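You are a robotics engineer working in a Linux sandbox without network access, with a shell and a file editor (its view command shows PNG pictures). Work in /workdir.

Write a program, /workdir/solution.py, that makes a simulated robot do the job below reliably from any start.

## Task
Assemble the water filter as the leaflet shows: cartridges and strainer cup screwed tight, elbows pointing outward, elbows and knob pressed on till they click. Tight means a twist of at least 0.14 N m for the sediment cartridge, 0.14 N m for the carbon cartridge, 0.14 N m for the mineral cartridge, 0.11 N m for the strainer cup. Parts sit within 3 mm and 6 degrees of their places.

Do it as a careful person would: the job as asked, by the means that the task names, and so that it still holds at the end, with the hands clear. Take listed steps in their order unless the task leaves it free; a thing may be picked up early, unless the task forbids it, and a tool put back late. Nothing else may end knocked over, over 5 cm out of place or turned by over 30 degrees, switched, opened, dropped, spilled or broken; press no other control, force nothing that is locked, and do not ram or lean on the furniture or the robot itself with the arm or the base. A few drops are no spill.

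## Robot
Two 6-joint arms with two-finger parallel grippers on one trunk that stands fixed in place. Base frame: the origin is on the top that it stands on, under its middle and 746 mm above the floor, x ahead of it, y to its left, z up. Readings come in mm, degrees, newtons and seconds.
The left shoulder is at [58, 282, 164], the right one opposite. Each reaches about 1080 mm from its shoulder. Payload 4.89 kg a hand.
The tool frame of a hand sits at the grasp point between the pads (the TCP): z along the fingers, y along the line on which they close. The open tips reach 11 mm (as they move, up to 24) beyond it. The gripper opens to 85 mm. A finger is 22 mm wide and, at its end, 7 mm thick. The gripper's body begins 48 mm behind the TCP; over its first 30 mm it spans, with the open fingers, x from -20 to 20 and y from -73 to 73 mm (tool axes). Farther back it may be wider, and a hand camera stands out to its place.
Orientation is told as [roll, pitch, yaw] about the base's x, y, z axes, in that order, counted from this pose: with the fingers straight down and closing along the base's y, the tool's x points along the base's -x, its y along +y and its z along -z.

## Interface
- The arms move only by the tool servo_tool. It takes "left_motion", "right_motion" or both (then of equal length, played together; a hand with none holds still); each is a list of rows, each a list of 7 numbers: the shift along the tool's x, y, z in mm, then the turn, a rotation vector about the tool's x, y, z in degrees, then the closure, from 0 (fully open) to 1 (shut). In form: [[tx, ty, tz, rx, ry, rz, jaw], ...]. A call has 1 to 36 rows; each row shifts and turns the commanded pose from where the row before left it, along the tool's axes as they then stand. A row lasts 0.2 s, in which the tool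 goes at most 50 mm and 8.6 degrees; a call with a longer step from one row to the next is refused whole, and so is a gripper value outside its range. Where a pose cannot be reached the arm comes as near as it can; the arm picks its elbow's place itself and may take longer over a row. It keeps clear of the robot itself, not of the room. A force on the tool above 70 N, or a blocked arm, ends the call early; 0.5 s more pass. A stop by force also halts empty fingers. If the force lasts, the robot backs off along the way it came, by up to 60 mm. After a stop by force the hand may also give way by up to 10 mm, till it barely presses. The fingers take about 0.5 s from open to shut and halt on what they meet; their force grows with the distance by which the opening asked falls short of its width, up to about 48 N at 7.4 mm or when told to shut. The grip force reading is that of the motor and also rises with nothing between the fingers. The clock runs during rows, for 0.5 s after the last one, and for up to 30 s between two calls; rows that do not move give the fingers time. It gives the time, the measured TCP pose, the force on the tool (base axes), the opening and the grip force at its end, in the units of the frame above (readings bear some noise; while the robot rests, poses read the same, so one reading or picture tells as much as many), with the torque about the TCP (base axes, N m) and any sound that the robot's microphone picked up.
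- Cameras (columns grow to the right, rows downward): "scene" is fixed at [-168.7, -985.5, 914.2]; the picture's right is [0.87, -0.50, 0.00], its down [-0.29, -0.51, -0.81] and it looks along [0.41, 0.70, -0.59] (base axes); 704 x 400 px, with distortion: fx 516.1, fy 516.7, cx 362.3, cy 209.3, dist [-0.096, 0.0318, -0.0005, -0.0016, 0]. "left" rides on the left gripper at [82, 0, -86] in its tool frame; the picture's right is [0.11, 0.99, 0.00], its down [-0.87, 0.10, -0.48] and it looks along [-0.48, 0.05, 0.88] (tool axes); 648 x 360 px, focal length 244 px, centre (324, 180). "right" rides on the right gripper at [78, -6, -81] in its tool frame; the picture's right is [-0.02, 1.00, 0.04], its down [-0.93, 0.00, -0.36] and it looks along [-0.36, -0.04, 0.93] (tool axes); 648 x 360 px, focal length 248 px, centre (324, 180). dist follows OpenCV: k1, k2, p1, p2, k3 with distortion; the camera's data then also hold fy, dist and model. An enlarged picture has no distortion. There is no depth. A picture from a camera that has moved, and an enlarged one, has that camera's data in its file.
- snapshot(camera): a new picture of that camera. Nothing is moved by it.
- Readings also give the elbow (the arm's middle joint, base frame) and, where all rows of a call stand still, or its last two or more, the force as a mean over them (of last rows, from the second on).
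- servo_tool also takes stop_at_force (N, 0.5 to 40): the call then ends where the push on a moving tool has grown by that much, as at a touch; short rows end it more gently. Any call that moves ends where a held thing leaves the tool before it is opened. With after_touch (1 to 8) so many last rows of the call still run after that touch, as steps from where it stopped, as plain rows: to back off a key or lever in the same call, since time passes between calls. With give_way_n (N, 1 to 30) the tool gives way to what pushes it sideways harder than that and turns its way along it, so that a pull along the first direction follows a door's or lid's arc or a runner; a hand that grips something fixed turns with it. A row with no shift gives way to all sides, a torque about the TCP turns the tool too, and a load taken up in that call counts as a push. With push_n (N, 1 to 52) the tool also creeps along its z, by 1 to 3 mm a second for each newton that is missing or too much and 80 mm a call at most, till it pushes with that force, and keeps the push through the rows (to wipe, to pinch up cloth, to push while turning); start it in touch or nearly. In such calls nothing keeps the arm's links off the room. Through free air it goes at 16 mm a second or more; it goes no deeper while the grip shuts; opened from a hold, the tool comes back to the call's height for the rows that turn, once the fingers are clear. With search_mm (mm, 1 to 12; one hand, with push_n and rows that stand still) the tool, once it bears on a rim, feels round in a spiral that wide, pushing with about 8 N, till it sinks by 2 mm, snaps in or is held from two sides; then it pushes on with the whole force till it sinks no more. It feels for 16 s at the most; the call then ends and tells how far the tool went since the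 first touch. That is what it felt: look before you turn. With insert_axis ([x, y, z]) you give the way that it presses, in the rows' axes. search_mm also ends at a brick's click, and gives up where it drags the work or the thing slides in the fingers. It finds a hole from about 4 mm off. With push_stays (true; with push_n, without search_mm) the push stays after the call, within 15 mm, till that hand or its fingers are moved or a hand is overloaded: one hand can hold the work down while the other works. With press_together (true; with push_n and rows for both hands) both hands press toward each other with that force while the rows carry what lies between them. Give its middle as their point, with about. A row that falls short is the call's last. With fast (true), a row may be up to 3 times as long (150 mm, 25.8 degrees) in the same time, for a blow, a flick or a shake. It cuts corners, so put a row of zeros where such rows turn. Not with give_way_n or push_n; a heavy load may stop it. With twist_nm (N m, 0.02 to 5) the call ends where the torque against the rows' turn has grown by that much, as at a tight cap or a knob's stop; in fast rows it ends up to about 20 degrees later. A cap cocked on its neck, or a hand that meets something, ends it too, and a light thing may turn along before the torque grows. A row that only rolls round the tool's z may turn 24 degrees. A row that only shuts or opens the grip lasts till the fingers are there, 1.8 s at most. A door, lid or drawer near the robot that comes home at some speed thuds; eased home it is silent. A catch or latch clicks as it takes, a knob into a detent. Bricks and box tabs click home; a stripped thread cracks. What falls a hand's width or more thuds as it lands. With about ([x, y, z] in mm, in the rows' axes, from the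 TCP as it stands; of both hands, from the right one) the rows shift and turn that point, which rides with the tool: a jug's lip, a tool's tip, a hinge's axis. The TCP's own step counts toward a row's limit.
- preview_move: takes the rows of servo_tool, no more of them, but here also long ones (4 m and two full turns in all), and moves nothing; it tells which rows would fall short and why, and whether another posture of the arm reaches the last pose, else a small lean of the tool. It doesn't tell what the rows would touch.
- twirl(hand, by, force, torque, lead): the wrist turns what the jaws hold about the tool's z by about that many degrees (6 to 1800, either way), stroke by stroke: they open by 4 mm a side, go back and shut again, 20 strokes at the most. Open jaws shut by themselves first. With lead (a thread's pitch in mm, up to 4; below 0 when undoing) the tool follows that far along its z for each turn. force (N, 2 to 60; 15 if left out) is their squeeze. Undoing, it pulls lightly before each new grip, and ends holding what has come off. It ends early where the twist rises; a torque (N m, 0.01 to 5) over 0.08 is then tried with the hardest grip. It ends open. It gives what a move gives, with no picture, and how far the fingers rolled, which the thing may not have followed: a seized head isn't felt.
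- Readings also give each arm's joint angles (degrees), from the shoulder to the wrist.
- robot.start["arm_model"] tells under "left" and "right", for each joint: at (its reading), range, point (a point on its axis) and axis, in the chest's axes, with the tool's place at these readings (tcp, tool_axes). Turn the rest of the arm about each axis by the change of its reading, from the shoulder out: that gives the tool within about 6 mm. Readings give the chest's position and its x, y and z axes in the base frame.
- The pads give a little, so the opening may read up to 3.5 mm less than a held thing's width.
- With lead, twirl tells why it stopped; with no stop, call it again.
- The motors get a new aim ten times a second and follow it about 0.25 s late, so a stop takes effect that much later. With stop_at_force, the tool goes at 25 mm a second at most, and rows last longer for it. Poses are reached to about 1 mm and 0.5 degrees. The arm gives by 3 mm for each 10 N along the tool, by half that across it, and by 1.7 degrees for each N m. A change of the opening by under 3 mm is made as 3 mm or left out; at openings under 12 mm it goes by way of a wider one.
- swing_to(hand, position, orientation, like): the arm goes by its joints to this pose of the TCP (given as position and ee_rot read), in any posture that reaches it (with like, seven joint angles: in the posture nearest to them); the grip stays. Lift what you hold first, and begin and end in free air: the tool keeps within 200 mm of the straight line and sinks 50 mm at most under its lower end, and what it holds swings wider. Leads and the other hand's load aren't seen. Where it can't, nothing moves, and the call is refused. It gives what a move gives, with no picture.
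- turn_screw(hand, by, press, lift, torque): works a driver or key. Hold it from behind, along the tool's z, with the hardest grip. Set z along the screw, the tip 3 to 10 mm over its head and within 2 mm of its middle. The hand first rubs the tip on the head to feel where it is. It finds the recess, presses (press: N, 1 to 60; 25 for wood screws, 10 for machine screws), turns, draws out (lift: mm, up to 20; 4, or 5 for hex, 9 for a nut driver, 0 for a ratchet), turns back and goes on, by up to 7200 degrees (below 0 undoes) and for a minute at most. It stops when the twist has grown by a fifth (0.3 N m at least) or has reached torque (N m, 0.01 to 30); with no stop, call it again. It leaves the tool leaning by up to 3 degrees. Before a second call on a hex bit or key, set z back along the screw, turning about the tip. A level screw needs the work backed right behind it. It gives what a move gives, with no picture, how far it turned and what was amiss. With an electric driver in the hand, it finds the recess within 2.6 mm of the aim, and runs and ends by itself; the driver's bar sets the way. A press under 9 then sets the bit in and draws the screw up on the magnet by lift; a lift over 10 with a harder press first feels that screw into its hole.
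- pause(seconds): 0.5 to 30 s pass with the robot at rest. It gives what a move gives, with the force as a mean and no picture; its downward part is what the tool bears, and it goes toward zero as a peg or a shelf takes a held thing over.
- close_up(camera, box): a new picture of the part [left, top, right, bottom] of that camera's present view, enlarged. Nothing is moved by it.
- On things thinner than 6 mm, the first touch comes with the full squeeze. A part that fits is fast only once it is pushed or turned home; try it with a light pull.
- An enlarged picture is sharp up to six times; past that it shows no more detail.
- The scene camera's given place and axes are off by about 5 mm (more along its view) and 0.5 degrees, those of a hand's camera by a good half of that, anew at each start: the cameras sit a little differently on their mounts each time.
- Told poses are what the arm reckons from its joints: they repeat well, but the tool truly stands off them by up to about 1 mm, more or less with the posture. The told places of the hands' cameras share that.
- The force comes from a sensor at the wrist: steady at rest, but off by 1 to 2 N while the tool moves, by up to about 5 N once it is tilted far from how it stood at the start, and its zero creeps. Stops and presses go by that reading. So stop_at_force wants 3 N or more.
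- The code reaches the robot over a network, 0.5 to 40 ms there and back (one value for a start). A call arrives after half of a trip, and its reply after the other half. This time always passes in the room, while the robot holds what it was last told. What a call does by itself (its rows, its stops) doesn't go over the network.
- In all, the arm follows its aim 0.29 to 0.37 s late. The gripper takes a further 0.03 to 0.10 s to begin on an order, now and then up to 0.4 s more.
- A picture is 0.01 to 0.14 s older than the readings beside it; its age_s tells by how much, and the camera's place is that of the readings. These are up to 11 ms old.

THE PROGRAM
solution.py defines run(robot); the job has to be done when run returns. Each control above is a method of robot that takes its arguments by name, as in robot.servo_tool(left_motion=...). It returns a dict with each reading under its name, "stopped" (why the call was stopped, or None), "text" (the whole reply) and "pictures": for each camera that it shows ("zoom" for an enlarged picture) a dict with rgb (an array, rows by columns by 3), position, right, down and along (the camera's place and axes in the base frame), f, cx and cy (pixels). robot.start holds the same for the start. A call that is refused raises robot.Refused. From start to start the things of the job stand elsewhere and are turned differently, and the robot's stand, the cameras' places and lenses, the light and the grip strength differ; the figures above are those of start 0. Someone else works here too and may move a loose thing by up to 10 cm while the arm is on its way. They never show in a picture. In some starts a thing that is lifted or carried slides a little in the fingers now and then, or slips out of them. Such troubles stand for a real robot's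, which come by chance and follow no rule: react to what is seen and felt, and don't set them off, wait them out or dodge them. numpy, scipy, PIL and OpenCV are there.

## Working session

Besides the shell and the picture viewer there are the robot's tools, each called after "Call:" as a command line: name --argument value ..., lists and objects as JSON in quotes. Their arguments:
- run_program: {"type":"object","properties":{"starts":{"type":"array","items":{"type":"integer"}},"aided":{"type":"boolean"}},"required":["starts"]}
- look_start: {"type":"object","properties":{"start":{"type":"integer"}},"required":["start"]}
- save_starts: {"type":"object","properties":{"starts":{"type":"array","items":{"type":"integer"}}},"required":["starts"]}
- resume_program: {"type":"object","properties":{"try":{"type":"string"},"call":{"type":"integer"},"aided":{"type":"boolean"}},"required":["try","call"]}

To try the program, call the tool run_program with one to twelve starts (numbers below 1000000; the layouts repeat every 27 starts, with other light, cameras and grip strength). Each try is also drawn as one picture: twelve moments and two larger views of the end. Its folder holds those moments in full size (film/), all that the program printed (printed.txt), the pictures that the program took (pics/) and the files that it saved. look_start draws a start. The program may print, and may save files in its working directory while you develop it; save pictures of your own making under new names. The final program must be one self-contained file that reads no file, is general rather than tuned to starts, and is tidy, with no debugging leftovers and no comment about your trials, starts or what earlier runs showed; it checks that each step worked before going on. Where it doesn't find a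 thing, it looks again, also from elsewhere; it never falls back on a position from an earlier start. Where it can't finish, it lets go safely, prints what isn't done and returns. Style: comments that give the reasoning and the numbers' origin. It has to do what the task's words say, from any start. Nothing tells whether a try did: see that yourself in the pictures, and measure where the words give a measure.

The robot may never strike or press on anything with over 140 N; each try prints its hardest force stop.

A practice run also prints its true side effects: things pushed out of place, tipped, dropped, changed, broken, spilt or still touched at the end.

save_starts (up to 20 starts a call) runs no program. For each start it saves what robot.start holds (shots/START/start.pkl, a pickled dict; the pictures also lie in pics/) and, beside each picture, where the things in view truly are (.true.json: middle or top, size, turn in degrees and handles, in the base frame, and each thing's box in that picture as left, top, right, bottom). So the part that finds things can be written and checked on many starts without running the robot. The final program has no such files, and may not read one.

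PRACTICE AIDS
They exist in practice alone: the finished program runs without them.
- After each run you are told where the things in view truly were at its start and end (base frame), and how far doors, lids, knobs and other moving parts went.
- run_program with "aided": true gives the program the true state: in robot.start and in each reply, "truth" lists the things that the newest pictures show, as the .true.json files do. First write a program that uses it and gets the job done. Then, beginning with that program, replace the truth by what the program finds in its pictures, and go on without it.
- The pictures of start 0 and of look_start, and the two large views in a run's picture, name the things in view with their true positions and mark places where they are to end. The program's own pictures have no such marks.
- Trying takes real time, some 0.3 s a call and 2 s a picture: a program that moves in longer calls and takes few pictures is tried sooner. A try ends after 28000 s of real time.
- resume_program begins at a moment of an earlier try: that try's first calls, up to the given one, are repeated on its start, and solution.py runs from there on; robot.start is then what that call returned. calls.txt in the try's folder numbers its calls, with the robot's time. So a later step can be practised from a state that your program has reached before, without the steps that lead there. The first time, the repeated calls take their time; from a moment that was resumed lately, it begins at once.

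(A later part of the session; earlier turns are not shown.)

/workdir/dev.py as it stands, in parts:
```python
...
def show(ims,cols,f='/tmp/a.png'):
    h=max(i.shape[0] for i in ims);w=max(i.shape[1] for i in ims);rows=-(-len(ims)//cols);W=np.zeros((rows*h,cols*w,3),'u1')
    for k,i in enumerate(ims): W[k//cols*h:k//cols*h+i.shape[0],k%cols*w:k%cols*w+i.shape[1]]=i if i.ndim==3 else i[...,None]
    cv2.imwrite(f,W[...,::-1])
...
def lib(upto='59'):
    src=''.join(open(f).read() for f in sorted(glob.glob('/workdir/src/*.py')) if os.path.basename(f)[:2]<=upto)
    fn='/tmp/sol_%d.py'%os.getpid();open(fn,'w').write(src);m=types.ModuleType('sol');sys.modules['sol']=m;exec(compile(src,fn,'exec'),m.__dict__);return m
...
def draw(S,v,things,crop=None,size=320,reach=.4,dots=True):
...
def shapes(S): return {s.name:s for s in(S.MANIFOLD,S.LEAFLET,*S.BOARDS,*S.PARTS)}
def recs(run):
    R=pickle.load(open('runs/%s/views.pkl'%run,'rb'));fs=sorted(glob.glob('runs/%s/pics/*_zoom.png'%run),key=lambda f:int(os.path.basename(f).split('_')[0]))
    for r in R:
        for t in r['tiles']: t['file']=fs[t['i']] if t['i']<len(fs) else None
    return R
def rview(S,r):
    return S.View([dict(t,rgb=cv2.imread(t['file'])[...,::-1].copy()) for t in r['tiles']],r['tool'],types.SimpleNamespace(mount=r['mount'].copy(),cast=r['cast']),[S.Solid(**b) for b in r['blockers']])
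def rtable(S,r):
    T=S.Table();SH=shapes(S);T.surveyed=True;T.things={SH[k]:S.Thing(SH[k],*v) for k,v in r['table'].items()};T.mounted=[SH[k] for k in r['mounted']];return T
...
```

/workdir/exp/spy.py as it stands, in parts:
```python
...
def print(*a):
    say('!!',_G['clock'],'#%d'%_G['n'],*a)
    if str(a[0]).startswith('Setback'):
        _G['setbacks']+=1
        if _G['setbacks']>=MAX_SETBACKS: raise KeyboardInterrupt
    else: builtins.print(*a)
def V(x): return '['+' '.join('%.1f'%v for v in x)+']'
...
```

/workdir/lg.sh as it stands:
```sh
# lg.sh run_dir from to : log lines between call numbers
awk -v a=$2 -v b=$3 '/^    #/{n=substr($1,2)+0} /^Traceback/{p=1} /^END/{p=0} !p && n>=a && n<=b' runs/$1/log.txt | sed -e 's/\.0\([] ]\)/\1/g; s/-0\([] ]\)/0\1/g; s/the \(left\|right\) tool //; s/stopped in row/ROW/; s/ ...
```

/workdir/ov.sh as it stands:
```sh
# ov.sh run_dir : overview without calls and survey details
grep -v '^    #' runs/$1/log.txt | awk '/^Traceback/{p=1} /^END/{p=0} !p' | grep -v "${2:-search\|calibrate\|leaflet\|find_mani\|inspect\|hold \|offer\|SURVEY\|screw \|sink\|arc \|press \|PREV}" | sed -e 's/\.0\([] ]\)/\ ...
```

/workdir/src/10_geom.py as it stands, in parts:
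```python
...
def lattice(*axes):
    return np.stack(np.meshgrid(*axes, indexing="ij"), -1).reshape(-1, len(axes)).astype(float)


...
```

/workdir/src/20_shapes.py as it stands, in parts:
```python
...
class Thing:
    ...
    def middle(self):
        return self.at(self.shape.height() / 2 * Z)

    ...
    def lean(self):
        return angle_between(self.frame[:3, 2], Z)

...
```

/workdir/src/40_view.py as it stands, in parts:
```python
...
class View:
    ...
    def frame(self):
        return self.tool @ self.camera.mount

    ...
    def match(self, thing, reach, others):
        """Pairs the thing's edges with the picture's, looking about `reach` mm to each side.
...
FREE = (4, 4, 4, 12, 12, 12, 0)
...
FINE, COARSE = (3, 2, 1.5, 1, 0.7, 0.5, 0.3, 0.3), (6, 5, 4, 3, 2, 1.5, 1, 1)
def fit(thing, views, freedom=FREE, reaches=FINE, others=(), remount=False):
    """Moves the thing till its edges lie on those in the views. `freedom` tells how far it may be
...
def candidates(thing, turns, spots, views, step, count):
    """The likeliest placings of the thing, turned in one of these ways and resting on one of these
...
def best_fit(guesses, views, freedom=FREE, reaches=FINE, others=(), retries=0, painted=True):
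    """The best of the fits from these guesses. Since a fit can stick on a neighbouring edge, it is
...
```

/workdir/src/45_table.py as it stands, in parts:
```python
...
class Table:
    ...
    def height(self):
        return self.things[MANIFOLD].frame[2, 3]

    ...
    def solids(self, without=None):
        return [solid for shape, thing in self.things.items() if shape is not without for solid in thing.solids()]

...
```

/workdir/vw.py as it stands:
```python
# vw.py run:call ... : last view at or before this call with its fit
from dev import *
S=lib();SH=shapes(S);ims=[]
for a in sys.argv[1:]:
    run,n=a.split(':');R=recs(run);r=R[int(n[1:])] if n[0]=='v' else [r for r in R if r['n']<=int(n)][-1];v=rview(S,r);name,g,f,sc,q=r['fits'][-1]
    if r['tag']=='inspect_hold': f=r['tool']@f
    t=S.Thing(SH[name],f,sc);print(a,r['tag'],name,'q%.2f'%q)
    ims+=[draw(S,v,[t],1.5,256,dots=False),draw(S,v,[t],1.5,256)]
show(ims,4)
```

Call:
run_program --starts '[1,5,6,8,16,20]' --aided true

```text
start 1: the program ran to its end; ended at 1270 s after 952 calls; force stops 0; side effects: none; picture: runs/016_start1/film.png
truly, at the start (base frame, mm): filter manifold middle [212.0, -68.0, 25.0], turned 178.0 degrees; mesh strainer middle [291.0, -269.0, 25.0], turned -180.0 degrees; sediment cartridge middle [228.0, 225.0, 67.0], turned 131.0 degrees; carbon cartridge middle [330.0, 246.0, 34.0], turned -116.0 degrees; mineral cartridge middle [151.0, 177.0, 33.0], turned 153.0 degrees; strainer cup middle [259.0, -217.0, 26.0], turned -165.0 degrees; red elbow middle [163.0, -205.0, 19.0], turned -153.0 degrees; blue elbow middle [363.0, -279.0, 10.0], turned 148.0 degrees; flow knob middle [160.0, -327.0, 22.0], turned 80.0 degrees; water filter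 leaflet middle [524.0, 0.0, 131.0], turned -96.0 degrees; fittings board middle [224.0, -255.0, 8.0], turned -84.0 degrees
truly, at the end (base frame, mm): filter manifold middle [190.0, -109.0, 25.0], turned -180.0 degrees; mesh strainer middle [288.0, -287.0, 25.0], turned 175.0 degrees; sediment cartridge middle [228.0, 225.0, 67.0], turned 131.0 degrees; carbon cartridge middle [330.0, 246.0, 34.0], turned -116.0 degrees; mineral cartridge middle [151.0, 177.0, 33.0], turned 153.0 degrees; strainer cup middle [257.0, -214.0, 26.0], turned 103.0 degrees; red elbow middle [167.0, -211.0, 19.0], turned -159.0 degrees; blue elbow middle [363.0, -279.0, 10.0], turned 148.0 degrees; flow knob middle [153.0, -332.0, 22.0], turned 74.0 degrees; fittings board middle [224.0, -267.0, 8.0], turned -90.0 degrees; water filter leaflet middle [524.0, 0.0, 131.0], turned -96.0 degrees; cartridge board middle [227.0, 225.0, 8.0], turned -88.0 degrees
Not done: sediment cartridge, carbon cartridge, mineral cartridge, mesh strainer, strainer cup, red elbow, blue elbow, flow knob.

start 5: the program ran to its end; ended at 704 s after 520 calls; force stops 0; side effects: none; picture: runs/016_start5/film.png
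truly, at the start (base frame, mm): filter manifold middle [327.0, 51.0, 16.0], turned -7.0 degrees; mesh strainer middle [226.0, -71.0, 16.0], turned -118.0 degrees; sediment cartridge middle [359.0, 311.0, 24.0], turned 170.0 degrees; carbon cartridge middle [444.0, 381.0, 24.0], turned 167.0 degrees; mineral cartridge middle [244.0, 322.0, 24.0], turned 59.0 degrees; strainer cup middle [460.0, -149.0, 12.0], turned 91.0 degrees; red elbow middle [419.0, -115.0, 6.0], turned 60.0 degrees; blue elbow middle [309.0, -79.0, 10.0], turned -66.0 degrees; flow knob middle [210.0, -167.0, 13.0], turned -59.0 degrees; water filter leaflet middle [600.0, 93.0, 124.0], turned -94.0 degrees; fittings board middle [306.0, -133.0, 0.0], turned -96.0 degrees
truly, at the end (base frame, mm): filter manifold middle [314.0, 59.0, 16.0], turned -7.0 degrees; mesh strainer middle [226.0, -71.0, 16.0], turned -118.0 degrees; sediment cartridge middle [358.0, 502.0, 45.0], turned 83.0 degrees; carbon cartridge middle [440.0, 383.0, 23.0], turned 163.0 degrees; mineral cartridge middle [246.0, 325.0, 24.0], turned 55.0 degrees; strainer cup middle [460.0, -149.0, 12.0], turned 91.0 degrees; red elbow middle [419.0, -115.0, 6.0], turned 60.0 degrees; blue elbow middle [309.0, -79.0, 10.0], turned -66.0 degrees; cartridge board middle [327.0, 353.0, 0.0], turned -93.0 degrees

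start 6: the program ran to its end; ended at 1145 s after 750 calls; force stops 0; side effects: none; picture: runs/016_start6/film.png
truly, at the start (base frame, mm): filter manifold middle [310.0, -25.0, 18.0], turned -12.0 degrees; mesh strainer middle [466.0, -254.0, 18.0], turned 48.0 degrees; sediment cartridge middle [291.0, 234.0, 59.0], turned 32.0 degrees; carbon cartridge middle [370.0, 206.0, 27.0], turned 31.0 degrees; mineral cartridge middle [176.0, 115.0, 17.0], turned -113.0 degrees; strainer cup middle [321.0, -192.0, 19.0], turned -63.0 degrees; red elbow middle [513.0, -224.0, 3.0], turned 157.0 degrees; blue elbow middle [508.0, -275.0, 3.0], turned 124.0 degrees; flow knob middle [246.0, -251.0, 5.0], turned 7.0 degrees; water filter leaflet middle [595.0, 136.0, 124.0], turned -81.0 degrees; cartridge board middle [291.0, 234.0, 1.0], turned -80.0 degrees; fittings board middle [378.0, -247.0, 1.0], turned -93.0 degrees
truly, at the end (base frame, mm): filter manifold middle [309.0, -24.0, 18.0], turned -12.0 degrees; mesh strainer middle [263.0, -60.0, 45.0], turned 86.0 degrees; sediment cartridge middle [233.0, 23.0, 89.0], turned 36.0 degrees; carbon cartridge middle [316.0, 5.0, 89.0], turned 55.0 degrees; mineral cartridge middle [398.0, -13.0, 89.0], turned 150.0 degrees; strainer cup middle [400.0, -482.0, 14.0], turned 70.0 degrees; red elbow middle [513.0, -224.0, 3.0], turned 157.0 degrees; blue elbow middle [508.0, -275.0, 3.0], turned 124.0 degrees; flow knob middle [246.0, -251.0, 5.0], turned 7.0 degrees; fittings board middle [378.0, -247.0, 1.0], turned -93.0 degrees

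start 8: the program ran to its end; ended at 1618 s after 1031 calls; force stops 0; side effects: none; picture: runs/016_start8/film.png
truly, at the start (base frame, mm): filter manifold middle [275.0, 138.0, 16.0], turned 180.0 degrees; mesh strainer middle [432.0, -131.0, 7.0], turned -142.0 degrees; sediment cartridge middle [324.0, 385.0, 24.0], turned -125.0 degrees; carbon cartridge middle [437.0, 288.0, 15.0], turned -157.0 degrees; mineral cartridge middle [224.0, 314.0, 23.0], turned 24.0 degrees; strainer cup middle [344.0, -25.0, 8.0], turned 1.0 degrees; red elbow middle [396.0, -202.0, 3.0], turned -67.0 degrees; blue elbow middle [324.0, -91.0, 10.0], turned -162.0 degrees; flow knob middle [251.0, -185.0, 13.0], turned 113.0 degrees; water filter leaflet middle [580.0, 94.0, 124.0], turned -94.0 degrees; cartridge board middle [328.0, 352.0, 0.0], turned -85.0 degrees
truly, at the end (base frame, mm): filter manifold middle [275.0, 138.0, 16.0], turned 180.0 degrees; mesh strainer middle [310.0, 179.0, 41.0], turned -111.0 degrees; sediment cartridge middle [353.0, 110.0, 82.0], turned 103.0 degrees; carbon cartridge middle [275.0, 110.0, 82.0], turned 57.0 degrees; mineral cartridge middle [196.0, 110.0, 82.0], turned 68.0 degrees; strainer cup middle [310.0, 179.0, 46.0], turned 49.0 degrees; red elbow middle [380.0, 179.0, 47.0], turned 178.0 degrees; blue elbow middle [169.0, 179.0, 47.0], turned -178.0 degrees; flow knob middle [239.0, 179.0, 41.0], turned 25.0 degrees; cartridge board middle [328.0, 352.0, 0.0], turned -85.0 degrees; water filter leaflet middle [580.0, 94.0, 124.0], turned -94.0 degrees; fittings board middle [276.0, -146.0, 0.0], turned -93.0 degrees
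The filter is assembled.

start 16: the program ran to its end; ended at 1888 s after 1233 calls; force stops 0; side effects: none; picture: runs/016_start16/film.png
truly, at the start (base frame, mm): filter manifold middle [221.0, -27.0, 16.0], turned -29.0 degrees; mesh strainer middle [267.0, -271.0, 16.0], turned -131.0 degrees; sediment cartridge middle [284.0, 148.0, 14.0], turned -125.0 degrees; carbon cartridge middle [458.0, 326.0, 15.0], turned -147.0 degrees; mineral cartridge middle [181.0, 186.0, 23.0], turned -154.0 degrees; strainer cup middle [328.0, -192.0, 12.0], turned 150.0 degrees; red elbow middle [376.0, -284.0, 2.0], turned -85.0 degrees; blue elbow middle [325.0, -303.0, 5.0], turned 163.0 degrees; flow knob middle [174.0, -315.0, 13.0], turned 0.0 degrees; water filter leaflet middle [514.0, -38.0, 125.0], turned -95.0 degrees; fittings board middle [219.0, -286.0, 0.0], turned -98.0 degrees
truly, at the end (base frame, mm): filter manifold middle [227.0, -5.0, 16.0], turned -39.0 degrees; mesh strainer middle [175.0, -14.0, 39.0], turned -121.0 degrees; sediment cartridge middle [186.0, 63.0, 79.0], turned -34.0 degrees; carbon cartridge middle [244.0, 15.0, 79.0], turned 146.0 degrees; mineral cartridge middle [302.0, -32.0, 79.0], turned 175.0 degrees; strainer cup middle [341.0, 99.0, 12.0], turned 49.0 degrees; red elbow middle [376.0, -284.0, 2.0], turned -85.0 degrees; blue elbow middle [325.0, -303.0, 5.0], turned 163.0 degrees; flow knob middle [174.0, -315.0, 13.0], turned 0.0 degrees; cartridge board middle [214.0, 225.0, 0.0], turned -80.0 degrees; water filter leaflet middle [514.0, -38.0, 125.0], turned -95.0 degrees; fittings board middle [219.0, -286.0, 0.0], turned -98.0 degrees

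start 20: the program ran to its end; ended at 1168 s after 748 calls; force stops 0; side effects: none; picture: runs/016_start20/film.png
truly, at the start (base frame, mm): filter manifold middle [304.0, -64.0, 24.0], turned 0.0 degrees; mesh strainer middle [415.0, -264.0, 24.0], turned -2.0 degrees; sediment cartridge middle [321.0, 165.0, 31.0], turned 68.0 degrees; carbon cartridge middle [374.0, 244.0, 31.0], turned 154.0 degrees; mineral cartridge middle [234.0, 147.0, 29.0], turned -43.0 degrees; strainer cup middle [353.0, -186.0, 24.0], turned -65.0 degrees; red elbow middle [223.0, -192.0, 13.0], turned 173.0 degrees; blue elbow middle [430.0, -208.0, 12.0], turned -174.0 degrees; flow knob middle [252.0, -285.0, 21.0], turned 72.0 degrees; water filter leaflet middle [551.0, 45.0, 131.0], turned -89.0 degrees; fittings board middle [323.0, -256.0, 7.0], turned -78.0 degrees; cartridge board middle [309.0, 207.0, 7.0], turned -95.0 degrees
truly, at the end (base frame, mm): filter manifold middle [304.0, -63.0, 24.0], turned 0.0 degrees; mesh strainer middle [266.0, -105.0, 49.0], turned 29.0 degrees; sediment cartridge middle [222.0, -34.0, 92.0], turned 27.0 degrees; carbon cartridge middle [304.0, -34.0, 92.0], turned 14.0 degrees; mineral cartridge middle [385.0, -35.0, 92.0], turned 6.0 degrees; strainer cup middle [235.0, -554.0, 15.0], turned -43.0 degrees; red elbow middle [223.0, -192.0, 13.0], turned 173.0 degrees; blue elbow middle [430.0, -208.0, 12.0], turned -174.0 degrees; flow knob middle [252.0, -285.0, 21.0], turned 72.0 degrees; fittings board middle [323.0, -256.0, 7.0], turned -78.0 degrees
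```

```bash
cd /workdir; for s in 1 5 6; do echo "== $s"; sh ov.sh 016_start$s | grep -v seat | tail -18; done
```

```text
== 1
MOVE 279 #242 manifold right 0 slide [200 -90.9 -1.3] lean 0 
MOVE 368 #307 manifold right 0 slide [197.1 -92.8 -1.9] lean 0 
MOVE 458 #372 manifold right 0 slide [193.6 -102.4 -1.8] lean 0 
MOVE 547 #437 manifold right 0 slide [198.3 -104.6 -2.4] lean 0 
MOVE 636 #502 manifold right 0 slide [192.2 -106.8 -2.4] lean 0 
MOVE 725 #567 manifold right 0 slide [190.9 -110.1 -2.9] lean 0 
MOVE 814 #632 manifold right 0 slide [189.3 -113.5 -3.6] lean 0 
MOVE 903 #697 manifold right 0 slide [190.8 -111.3 -4.1] lean 0 
!! 940.6 #705 Setback: the manifold is not where it was thought to be.
MOVE 979 #756 manifold right 0 slide [190.8 -111.5 -4.1] lean 0 
!! 1017.1 #764 Setback: the manifold is not where it was thought to be.
MOVE 1056 #815 manifold left 35 slide [190.5 -111.3 -4.1] lean 0 
MOVE 1148 #882 manifold left 35 slide [189.8 -111.2 -4.5] lean 0 
!! 1192.5 #892 Setback: the manifold is not where it was thought to be.
MOVE 1229 #943 manifold right 0 slide [189.8 -119.1 -4.5] lean 0 
!! 1267.4 #951 Setback: the manifold is not where it was thought to be.
!! 1269.8 #952 Not done: sediment, carbon cartridge, mineral cartridge, mesh strainer, strainer cup, red elbow, blue elbow, flow k
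END 1269.8 real 1955 setbacks 4
== 5
MOVE 101 #119 sediment left 0 put [360 500 -8.7] lean 0 slant 38>52
MOVE 168 #140 sediment left 0 mount 
!! 220.8 #172 Setback: the sediment does not go onto its port.
MOVE 256 #225 sediment left 0 mount 
!! 343.1 #259 Setback: the sediment does not go onto its port.
MOVE 378 #312 sediment left 0 mount 
!! 462.7 #346 Setback: the sediment does not go onto its port.
MOVE 498 #399 sediment left 0 mount 
!! 585.4 #433 Setback: the sediment does not go onto its port.
MOVE 622 #486 sediment left 0 mount 
!! 704.5 #520 Setback: the sediment does not go onto its port.
END 704.5 real 1026 setbacks 5
== 6
MOVE 428 #261 mineral left 0 mount 
MOVE 533 #307 mesh strainer right 0 mount 
MOVE 572 #336 strainer cup right 0 put [400 -480 -7.8] lean 0 slant 54>37
MOVE 611 #353 strainer cup right 0 mount 
!! 649.5 #378 Setback: the mesh strainer is not where it was thought to be.
MOVE 688 #435 mesh strainer right 0 mount 
MOVE 727 #445 strainer cup right 0 mount 
!! 771.7 #471 Setback: the mesh strainer is not where it was thought to be.
MOVE 810 #528 mesh strainer right 0 mount 
MOVE 850 #538 strainer cup right 0 mount 
!! 895.4 #564 Setback: the mesh strainer is not where it was thought to be.
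MOVE 934 #621 mesh strainer right 0 mount 
MOVE 974 #631 strainer cup right 0 mount 
!! 1021.2 #657 Setback: the mesh strainer is not where it was thought to be.
MOVE 1060 #714 mesh strainer right 0 mount 
MOVE 1100 #724 strainer cup right 0 mount 
!! 1144.7 #750 Setback: the mesh strainer is not where it was thought to be.
END 1144.7 real 1397 setbacks 5
```

```bash
cd /workdir && for s in 8 16 20; do echo "== $s"; sh ov.sh 016_start$s | grep -v seat | grep -B1 '!!\|END' | grep -v '^--' | tail -14; done
```

```text
== 8
MOVE 266 #179 carbon left 0 put [360 500 -8.2] lean 0 slant 23>67
!! 276.2 #185 Setback: the carbon is not where it was thought to be.
MOVE 746 #421 strainer cup right 0 mount 
!! 803.2 #447 Setback: the mesh strainer is not where it was thought to be.
MOVE 886 #514 strainer cup right 0 put [427.9 -300.9 8.3] lean 90 slant 29>30
!! 902.3 #521 Setback: the strainer cup is not where it was thought to be.
MOVE 941 #576 strainer cup right 0 put [427.2 -300.7 8.3] lean 90 slant 30>30
!! 979.7 #581 Setback: the strainer cup is not where it was thought to be.
MOVE 1554 #984 flow knob right 0 mount 
!! 1617.6 #1031 The filter is assembled.
END 1617.6 real 1841 setbacks 4
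== 16
MOVE 1324 #851 strainer cup left 0 mount 
!! 1374.9 #877 Setback: the mesh strainer is not where it was thought to be.
MOVE 1482 #956 strainer cup left 0 mount 
!! 1538.2 #984 Setback: the mesh strainer is not where it was thought to be.
MOVE 1572 #1035 mesh strainer right 0 mount 
!! 1651.8 #1061 Setback: the mesh strainer does not go onto its port.
MOVE 1689 #1114 mesh strainer right 0 mount 
!! 1728.9 #1124 Setback: the mesh strainer sits 2 mm high and 0 degrees off.
MOVE 1835 #1207 strainer cup left 0 mount 
!! 1888.3 #1233 Setback: the mesh strainer is not where it was thought to be.
END 1888.3 real 2370 setbacks 5
== 20
MOVE 659 #363 strainer cup right 0 mount 
!! 699.9 #389 Setback: the mesh strainer is not where it was thought to be.
MOVE 778 #456 strainer cup right 0 mount 
!! 817.9 #482 Setback: the mesh strainer is not where it was thought to be.
MOVE 896 #549 strainer cup right 0 mount 
!! 939.7 #575 Setback: the mesh strainer is not where it was thought to be.
MOVE 1018 #642 strainer cup right 0 mount 
!! 1062 #668 Setback: the mesh strainer is not where it was thought to be.
MOVE 1140 #735 strainer cup right 0 mount 
!! 1167.8 #748 Setback: stopped in row 8 (right hand): the held thing left the tool; the commanded pose is now the measured one.
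END 1167.8 real 1480 setbacks 5
```

```bash
cd /workdir && export OMP_NUM_THREADS=1 OPENBLAS_NUM_THREADS=1; sh lg.sh 016_start5 143 172 130; echo; sh lg.sh 016_start1 105 122 150 | grep -v search; python vw.py 016_start6:378 016_start20:389 016_start16:877 016_start8:521
```

```text
#143 174 l n19 [359.8 500.2 190.7] [0.2 0.2 165.1] F[-0.9 -0.7 -0.1] Mz-0.01 w59.5/0 
#144 177 l n7 stop=8 [359.8 500 159.1] [0.3 0.2 165] F[-1.4 -1 0.4] Mz0.02 w59.5/0 
inspect sedi [358 499.8 44.5] lean0 ERR[0 -0.2 -0.5] 0 q0.48 v25
#147 178 l n3 [357.4 499.8 149.1] [-0.3 -0.3 165] F[-0.8 -1.2 1] Mz0.01 w59.5/0 
#148 182 l n16 stop=8 [358.2 499.4 93.8] [-0.2 0.2 165] F[-1.2 -0.8 0] Mz0.00 w59.5/0 
#149 184 l n2 [358.2 499.3 94.1] [-0.2 0.2 165] F[-1.2 -0.5 1.1] Mz0.01 w46.2/53 
#150 186 l n8 stop=8 [358.3 499.6 124.3] [-0.2 0.2 165] F[-1.3 -1 -1.1] Mz0.00 w46.2/54 
#152 190 l n16 [252.6 87.7 176.3] [-0.1 0.6 77.7] F[-1.4 -1.2 -0.5] Mz-0.01 w46.2/54 
#153 191 l n2 stop=8 [252.7 87.8 176.3] [-0.1 0.6 77.7] F[-1.1 -0.9 -0.4] Mz-0.01 w46.2/54 
hold sedi [252.6 87.9 127.5] lean0.4 ERR[-0.4 -0.1 0.5] 0.4 d[-0.1 0.5 -0.7][-0.1 0 -0.6] q0.44 v26
inspect mani [326.1 50.7 15.2] lean0 ERR[-0.9 -0.3 -0.7] yaw-0.2 s0.973/0.973 q0.46 v27
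#160 193 l n3 [251.6 87.1 170.4] [-0.2 0.1 77.2] F[-1.5 -0.4 -1.2] Mz0.02 w46.2/53 
#161 195 l n7 stop=8 [252.7 87.1 146.7] [-0.2 0.1 77.2] F[-0.9 -0.6 -0.7] Mz0.03 w46.2/53 
#162 197 l n16 stop=4 [252 87.6 140] [-0.2 0.1 77.2] F[-2.1 -0.6 -2.4] Mz0.02 w46.2/54 : F
offer above 10.3
#163 199 l n10 push=8 [252.1 87.6 140] [-0.2 0.1 77.2] F[-5.2 1.7 5.2] Mz0.04 w46.2/54 
#164 204 l n2 push=8 sear=4 [251.3 87.3 140] [-0.2 0 76.8] F[-2.1 -0.1 0.3] Mz0.00 w46.2/53 : it sank and bears again, or is held 
#165 206 l n6 [251.6 87.4 169.6] [-0.3 0 76.9] F[-0.9 -0.6 -1.5] Mz-0.02 w46.2/54 
#167 210 l n14 [357.7 499.8 163.4] [-0.2 0.4 164.3] F[-0.4 -1.2 -1.1] Mz0.01 w46.2/54 
#168 212 l n8 stop=8 [357.8 499.8 123.3] [-0.2 0.4 164.2] F[-1.3 -0.7 -0.7] Mz0.00 w46.2/54 
#169 214 l n4 stop=8 [358.3 499.6 113.3] [-0.3 -0.1 164.6] F[-1 -0.3 -1] Mz0.00 w46.2/53 
#170 217 l n18 stop=4 [358.4 499.8 94.2] [-0.3 -0.1 164.6] F[-1.5 -0.5 1.2] Mz0.02 w46.2/54 : F
#171 219 l n2 [358.4 499.8 94.2] [-0.3 -0.1 164.6] F[-1.4 -0.4 0.9] Mz0.02 w60.5/0 
#172 221 l n8 [357.9 499.4 158.8] [-0.3 -0.1 164.6] F[-1.1 -0.5 -0.1] Mz-0.02 w60.5/0 
!! 220.8 #172 Setback: the sediment cartridge does not go onto its port.

#106 99 r n9 [326.7 -362.8 349.4] [1.5 10.5 -80.4] F[0.9 0 -0.3] Mz0.02 w85.1/0 
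MOVE 99 #112 manifold right 0 slide [211.5 -84.3 -0.2] lean 0 slant 0>0 w24.8/34.8
#113 131 r n2 [326.7 -362.6 349.4] [1.5 10.1 -80.3] F[0.9 -0.1 0.1] Mz0.02 w35.3/0 
#115 134 r n12 [252.1 -23.8 190.9] [0.1 0.2 -92.1] F[0.2 -0.2 0.3] Mz0.00 w35.3/0 
#116 138 r n10 stop=8 [252.2 -23.8 128.6] [0 0.3 -92.1] F[-0.1 0.1 0.7] Mz-0.01 w35.3/0 
inspect mani [211.6 -68 26] lean0 ERR[-0.4 0 0.8] yaw0.1 s1.068/1.068 q0.53 v23
#121 139 r n3 [251.3 -24.6 118] [0.1 -0.2 -92.1] F[0.1 -0.3 0.9] Mz-0.01 w35.3/0 
#122 143 r n16 stop=8 [251.5 -24.6 63.4] [0.1 -0.2 -91.6] F[-0.1 0.2 0.7] Mz-0.01 w35.3/0 
016_start6:378 inspect_seat mesh strainer q0.00
016_start20:389 inspect_seat mesh strainer q0.00
016_start16:877 inspect_seat mesh strainer q0.05
016_start8:521 inspect strainer cup q-0.12
```

View /tmp/a.png

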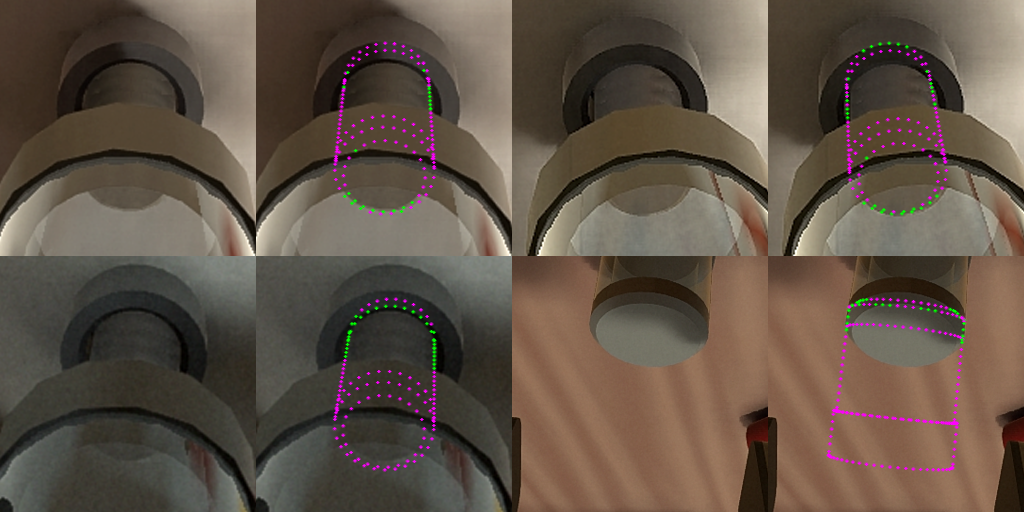

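```bash
cd /workdir && cat > sq.py <<'E'
# sq.py runs... : survey qualities and errors
import re,sys,glob,collections,numpy as np
G=collections.defaultdict(list)
for f in [f for a in sys.argv[1:] for f in sorted(glob.glob('runs/%s*/log.txt'%a))]:
    for l in open(f):
        m=re.match(r'  (search|find_manifold|leaflet) (\w+) +\[(.*?)\] lean(\S+) ERR\[(.*?)\] (?:yaw)?(\S+).* q(\S+) (v\d+)',l)
        if m:
            e=np.linalg.norm(np.array(m[5].split(),float));q=max(map(float,m[7].split(',')));a=abs(float(m[6]));a=min(a,abs(180-a)) if m[2]=='cart' else a
            if e>(4.5 if m[2] not in('wate',) else 12) or a>7: print('BAD',f[5:-8],m[2],m[3],'lean',m[4],'e%.0f a%.0f'%(e,a),m[7],m[8])
            else: G[m[2]].append((q,e,a))
        elif 'MISSING' in l: print(f[5:-8],l.strip()[:70])
for k,v in G.items(): v=np.array(v);print(k,len(v),'q',np.sort(v[:,0])[:4],'err %.1f %.1f'%tuple(v[:,1:].max(0)))
E
python sq.py 016 | uniq -w22; sh ov.sh 016_start16 | head -8; sh lg.sh 016_start1 123 126
```

```text
BAD 016_start1 mani 213.4 -75.1 20.5 lean 0.0 e9 a0 0.50 v0
BAD 016_start16 mani 225.1 -30.5 18.3 lean 0.0 e6 a0 0.47 v0
BAD 016_start16 mesh 177.2 -15.5 43.8 lean 0.0 e5 a0 0.03,0.21,0.21 v119
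BAD 016_start20 mani 304.3 -68.3 20.5 lean 0.0 e5 a0 0.41 v0
BAD 016_start20 red 217.1 -192.9 9.3 lean 83.5 e5 a38 0.00,0.00,0.26 v22
BAD 016_start20 blue 434.8 -207.1 8.7 lean 93.4 e5 a1 0.00,0.23 v89
BAD 016_start20 red 217.2 -192.3 10.7 lean 97.2 e4 a24 0.00,0.25 v103
BAD 016_start20 blue 434.6 -207.1 8.9 lean 93.3 e5 a1 0.00,0.24 v103
BAD 016_start5 red 421.3 -110.1 4.3 lean 95.3 e3 a21 0.04,0.02,0.23 v64
BAD 016_start6 mani 309.0 -31.8 18.3 lean 0.0 e7 a0 0.52 v0
BAD 016_start8 mani 277.6 135.6 18.3 lean 0.0 e5 a0 0.53 v0
BAD 016_start8 stra 423.4 -311.7 40.4 lean 148.7 e29 a149 0.04,0.01,0.18 v69
016_start8 search strainer cup MISSING q0.04,0.02,0.09 v88
leaf 6 q [0.44 0.48 0.49 0.52] err 2.7 0.5
sedi 30 q [0.31 0.33 0.34 0.34] err 1.5 0.7
mine 31 q [0.24 0.3  0.32 0.32] err 1.3 0.9
red 40 q [0.27 0.27 0.27 0.27] err 2.0 2.3
blue 44 q [0.21 0.21 0.21 0.22] err 4.1 2.3
flow 46 q [0.37 0.38 0.38 0.38] err 1.6 0.0
stra 44 q [0.22 0.22 0.22 0.23] err 1.7 1.4
carb 31 q [0.22 0.23 0.23 0.23] err 2.0 0.8
mesh 42 q [0.2  0.21 0.21 0.24] err 4.2 0.0
cart 46 q [0.22 0.23 0.23 0.23] err 3.6 0.6
fitt 46 q [0.35 0.36 0.37 0.37] err 3.9 0.5
mani 41 q [0.23 0.24 0.24 0.25] err 4.1 0.6
MOVE 101 #116 manifold right 0 slide [228.9 -19.3 -7.6] lean 0 
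MOVE 195 #181 manifold right 0 slide [233 -5 -7.8] lean 0 
MOVE 286 #248 manifold right 0 slide [234.1 -3.6 -7.9] lean 0 
MOVE 377 #315 manifold right 0 slide [228.8 -7.2 -8.4] lean 0 
MOVE 468 #382 manifold right 0 slide [228.2 -7.2 -8.9] lean 0 
MOVE 559 #449 manifold right 0 slide [227.7 -6.6 -9.2] lean 0 
MOVE 651 #516 manifold right 0 slide [226.7 -5.6 -9.3] lean 0 
MOVE 742 #583 sediment left 0 put [340 100 -9.3] lean 0 slant 38>52
#123 144 r n2 [251.5 -24.6 63.4] [0.1 -0.2 -91.6] F[0.1 1.2 0.7] Mz-0.15 w24.9/52 
#124 148 r n14 stop=16 [243.3 -32.1 63.6] [0.2 0.5 -79.8] F[8.3 7.2 0.3] Mz0.08 w24.4/52 
#125 149 r n2 [243.4 -32.1 63.6] [0.2 0.5 -79.7] F[-0.1 0.1 0.1] Mz0.00 w34.7/0 
#126 152 r n8 [241.3 -33.6 128.1] [0.1 0 -79.7] F[-0.2 -0.4 0.2] Mz-0.03 w35.3/0 
```

```bash
cd /workdir && export OMP_NUM_THREADS=1 OPENBLAS_NUM_THREADS=1; cat > t17.py <<'E'
from dev import *
S=lib('99');from sol import *
SH=shapes(S);ims=[]
for run,v,name in(('016_start20',22,'red elbow'),('016_start20',89,'blue elbow'),('016_start5',64,'red elbow')):
    R=recs(run);V=[rview(S,r) for r in R[v-2:v+1]];T=rtable(S,R[v+1]);t=T.things[SH[name]];u=R[v]['truth'][name];o=T.solids(t.shape)
    rep=lambda s:print('  w%.0f q%.2f'%(s.weight,s.quality),s.thing.middle()+s.thing.frame[:3,0]*5.4-u['centre'],round(s.thing.lean()),u['tilt'],s.thing.frame[2,0].round(2),'%.1fs'%(time.time()-t0))
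    t0=time.time();rep(best_fit([t],V,FREE,FINE,o))
    for n in(600,2000):
        t0=time.time();turns=Rotation.random(n,random_state=0).as_matrix();sp=lattice(*[t.middle()[k]+np.arange(-9,10,3) for k in(0,1)],T.height()+np.array([0,3,6,10]))
        G=[fit(g,V,reaches=FINE[:3]) for g in candidates(t,turns,sp,V,3,14)];b=best_fit(G,V,FREE,FINE[1:],o,retries=6);rep(b)
    ims+=[draw(S,V[2],[t],1.6,200),draw(S,V[2],[b.thing],1.6,200)]
show(ims,6)
E
python t17.py
```

```text
  w170 q0.28 [-0.88 -1.3  -4.87] 82 121 -0.26 0.4s
  w315 q0.48 [ 0.76 -0.31  0.3 ] 121 121 -0.24 1.5s
  w315 q0.48 [ 0.76 -0.31  0.29] 121 121 -0.24 2.8s
  w174 q0.32 [-0.24 -0.02 -4.94] 93 94 -0.29 0.3s
  w258 q0.37 [ 0.41  0.4  -0.41] 94 94 0.55 1.5s
  w258 q0.37 [ 0.41  0.4  -0.41] 94 94 0.55 2.8s
  w164 q0.24 [-0.41  0.31 -2.63] 96 116 -0.19 0.3s
  w256 q0.38 [ 0.22 -0.49 -0.01] 116 116 -0.21 1.5s
  w257 q0.39 [ 0.21 -0.5  -0.  ] 116 116 -0.21 2.8s
```

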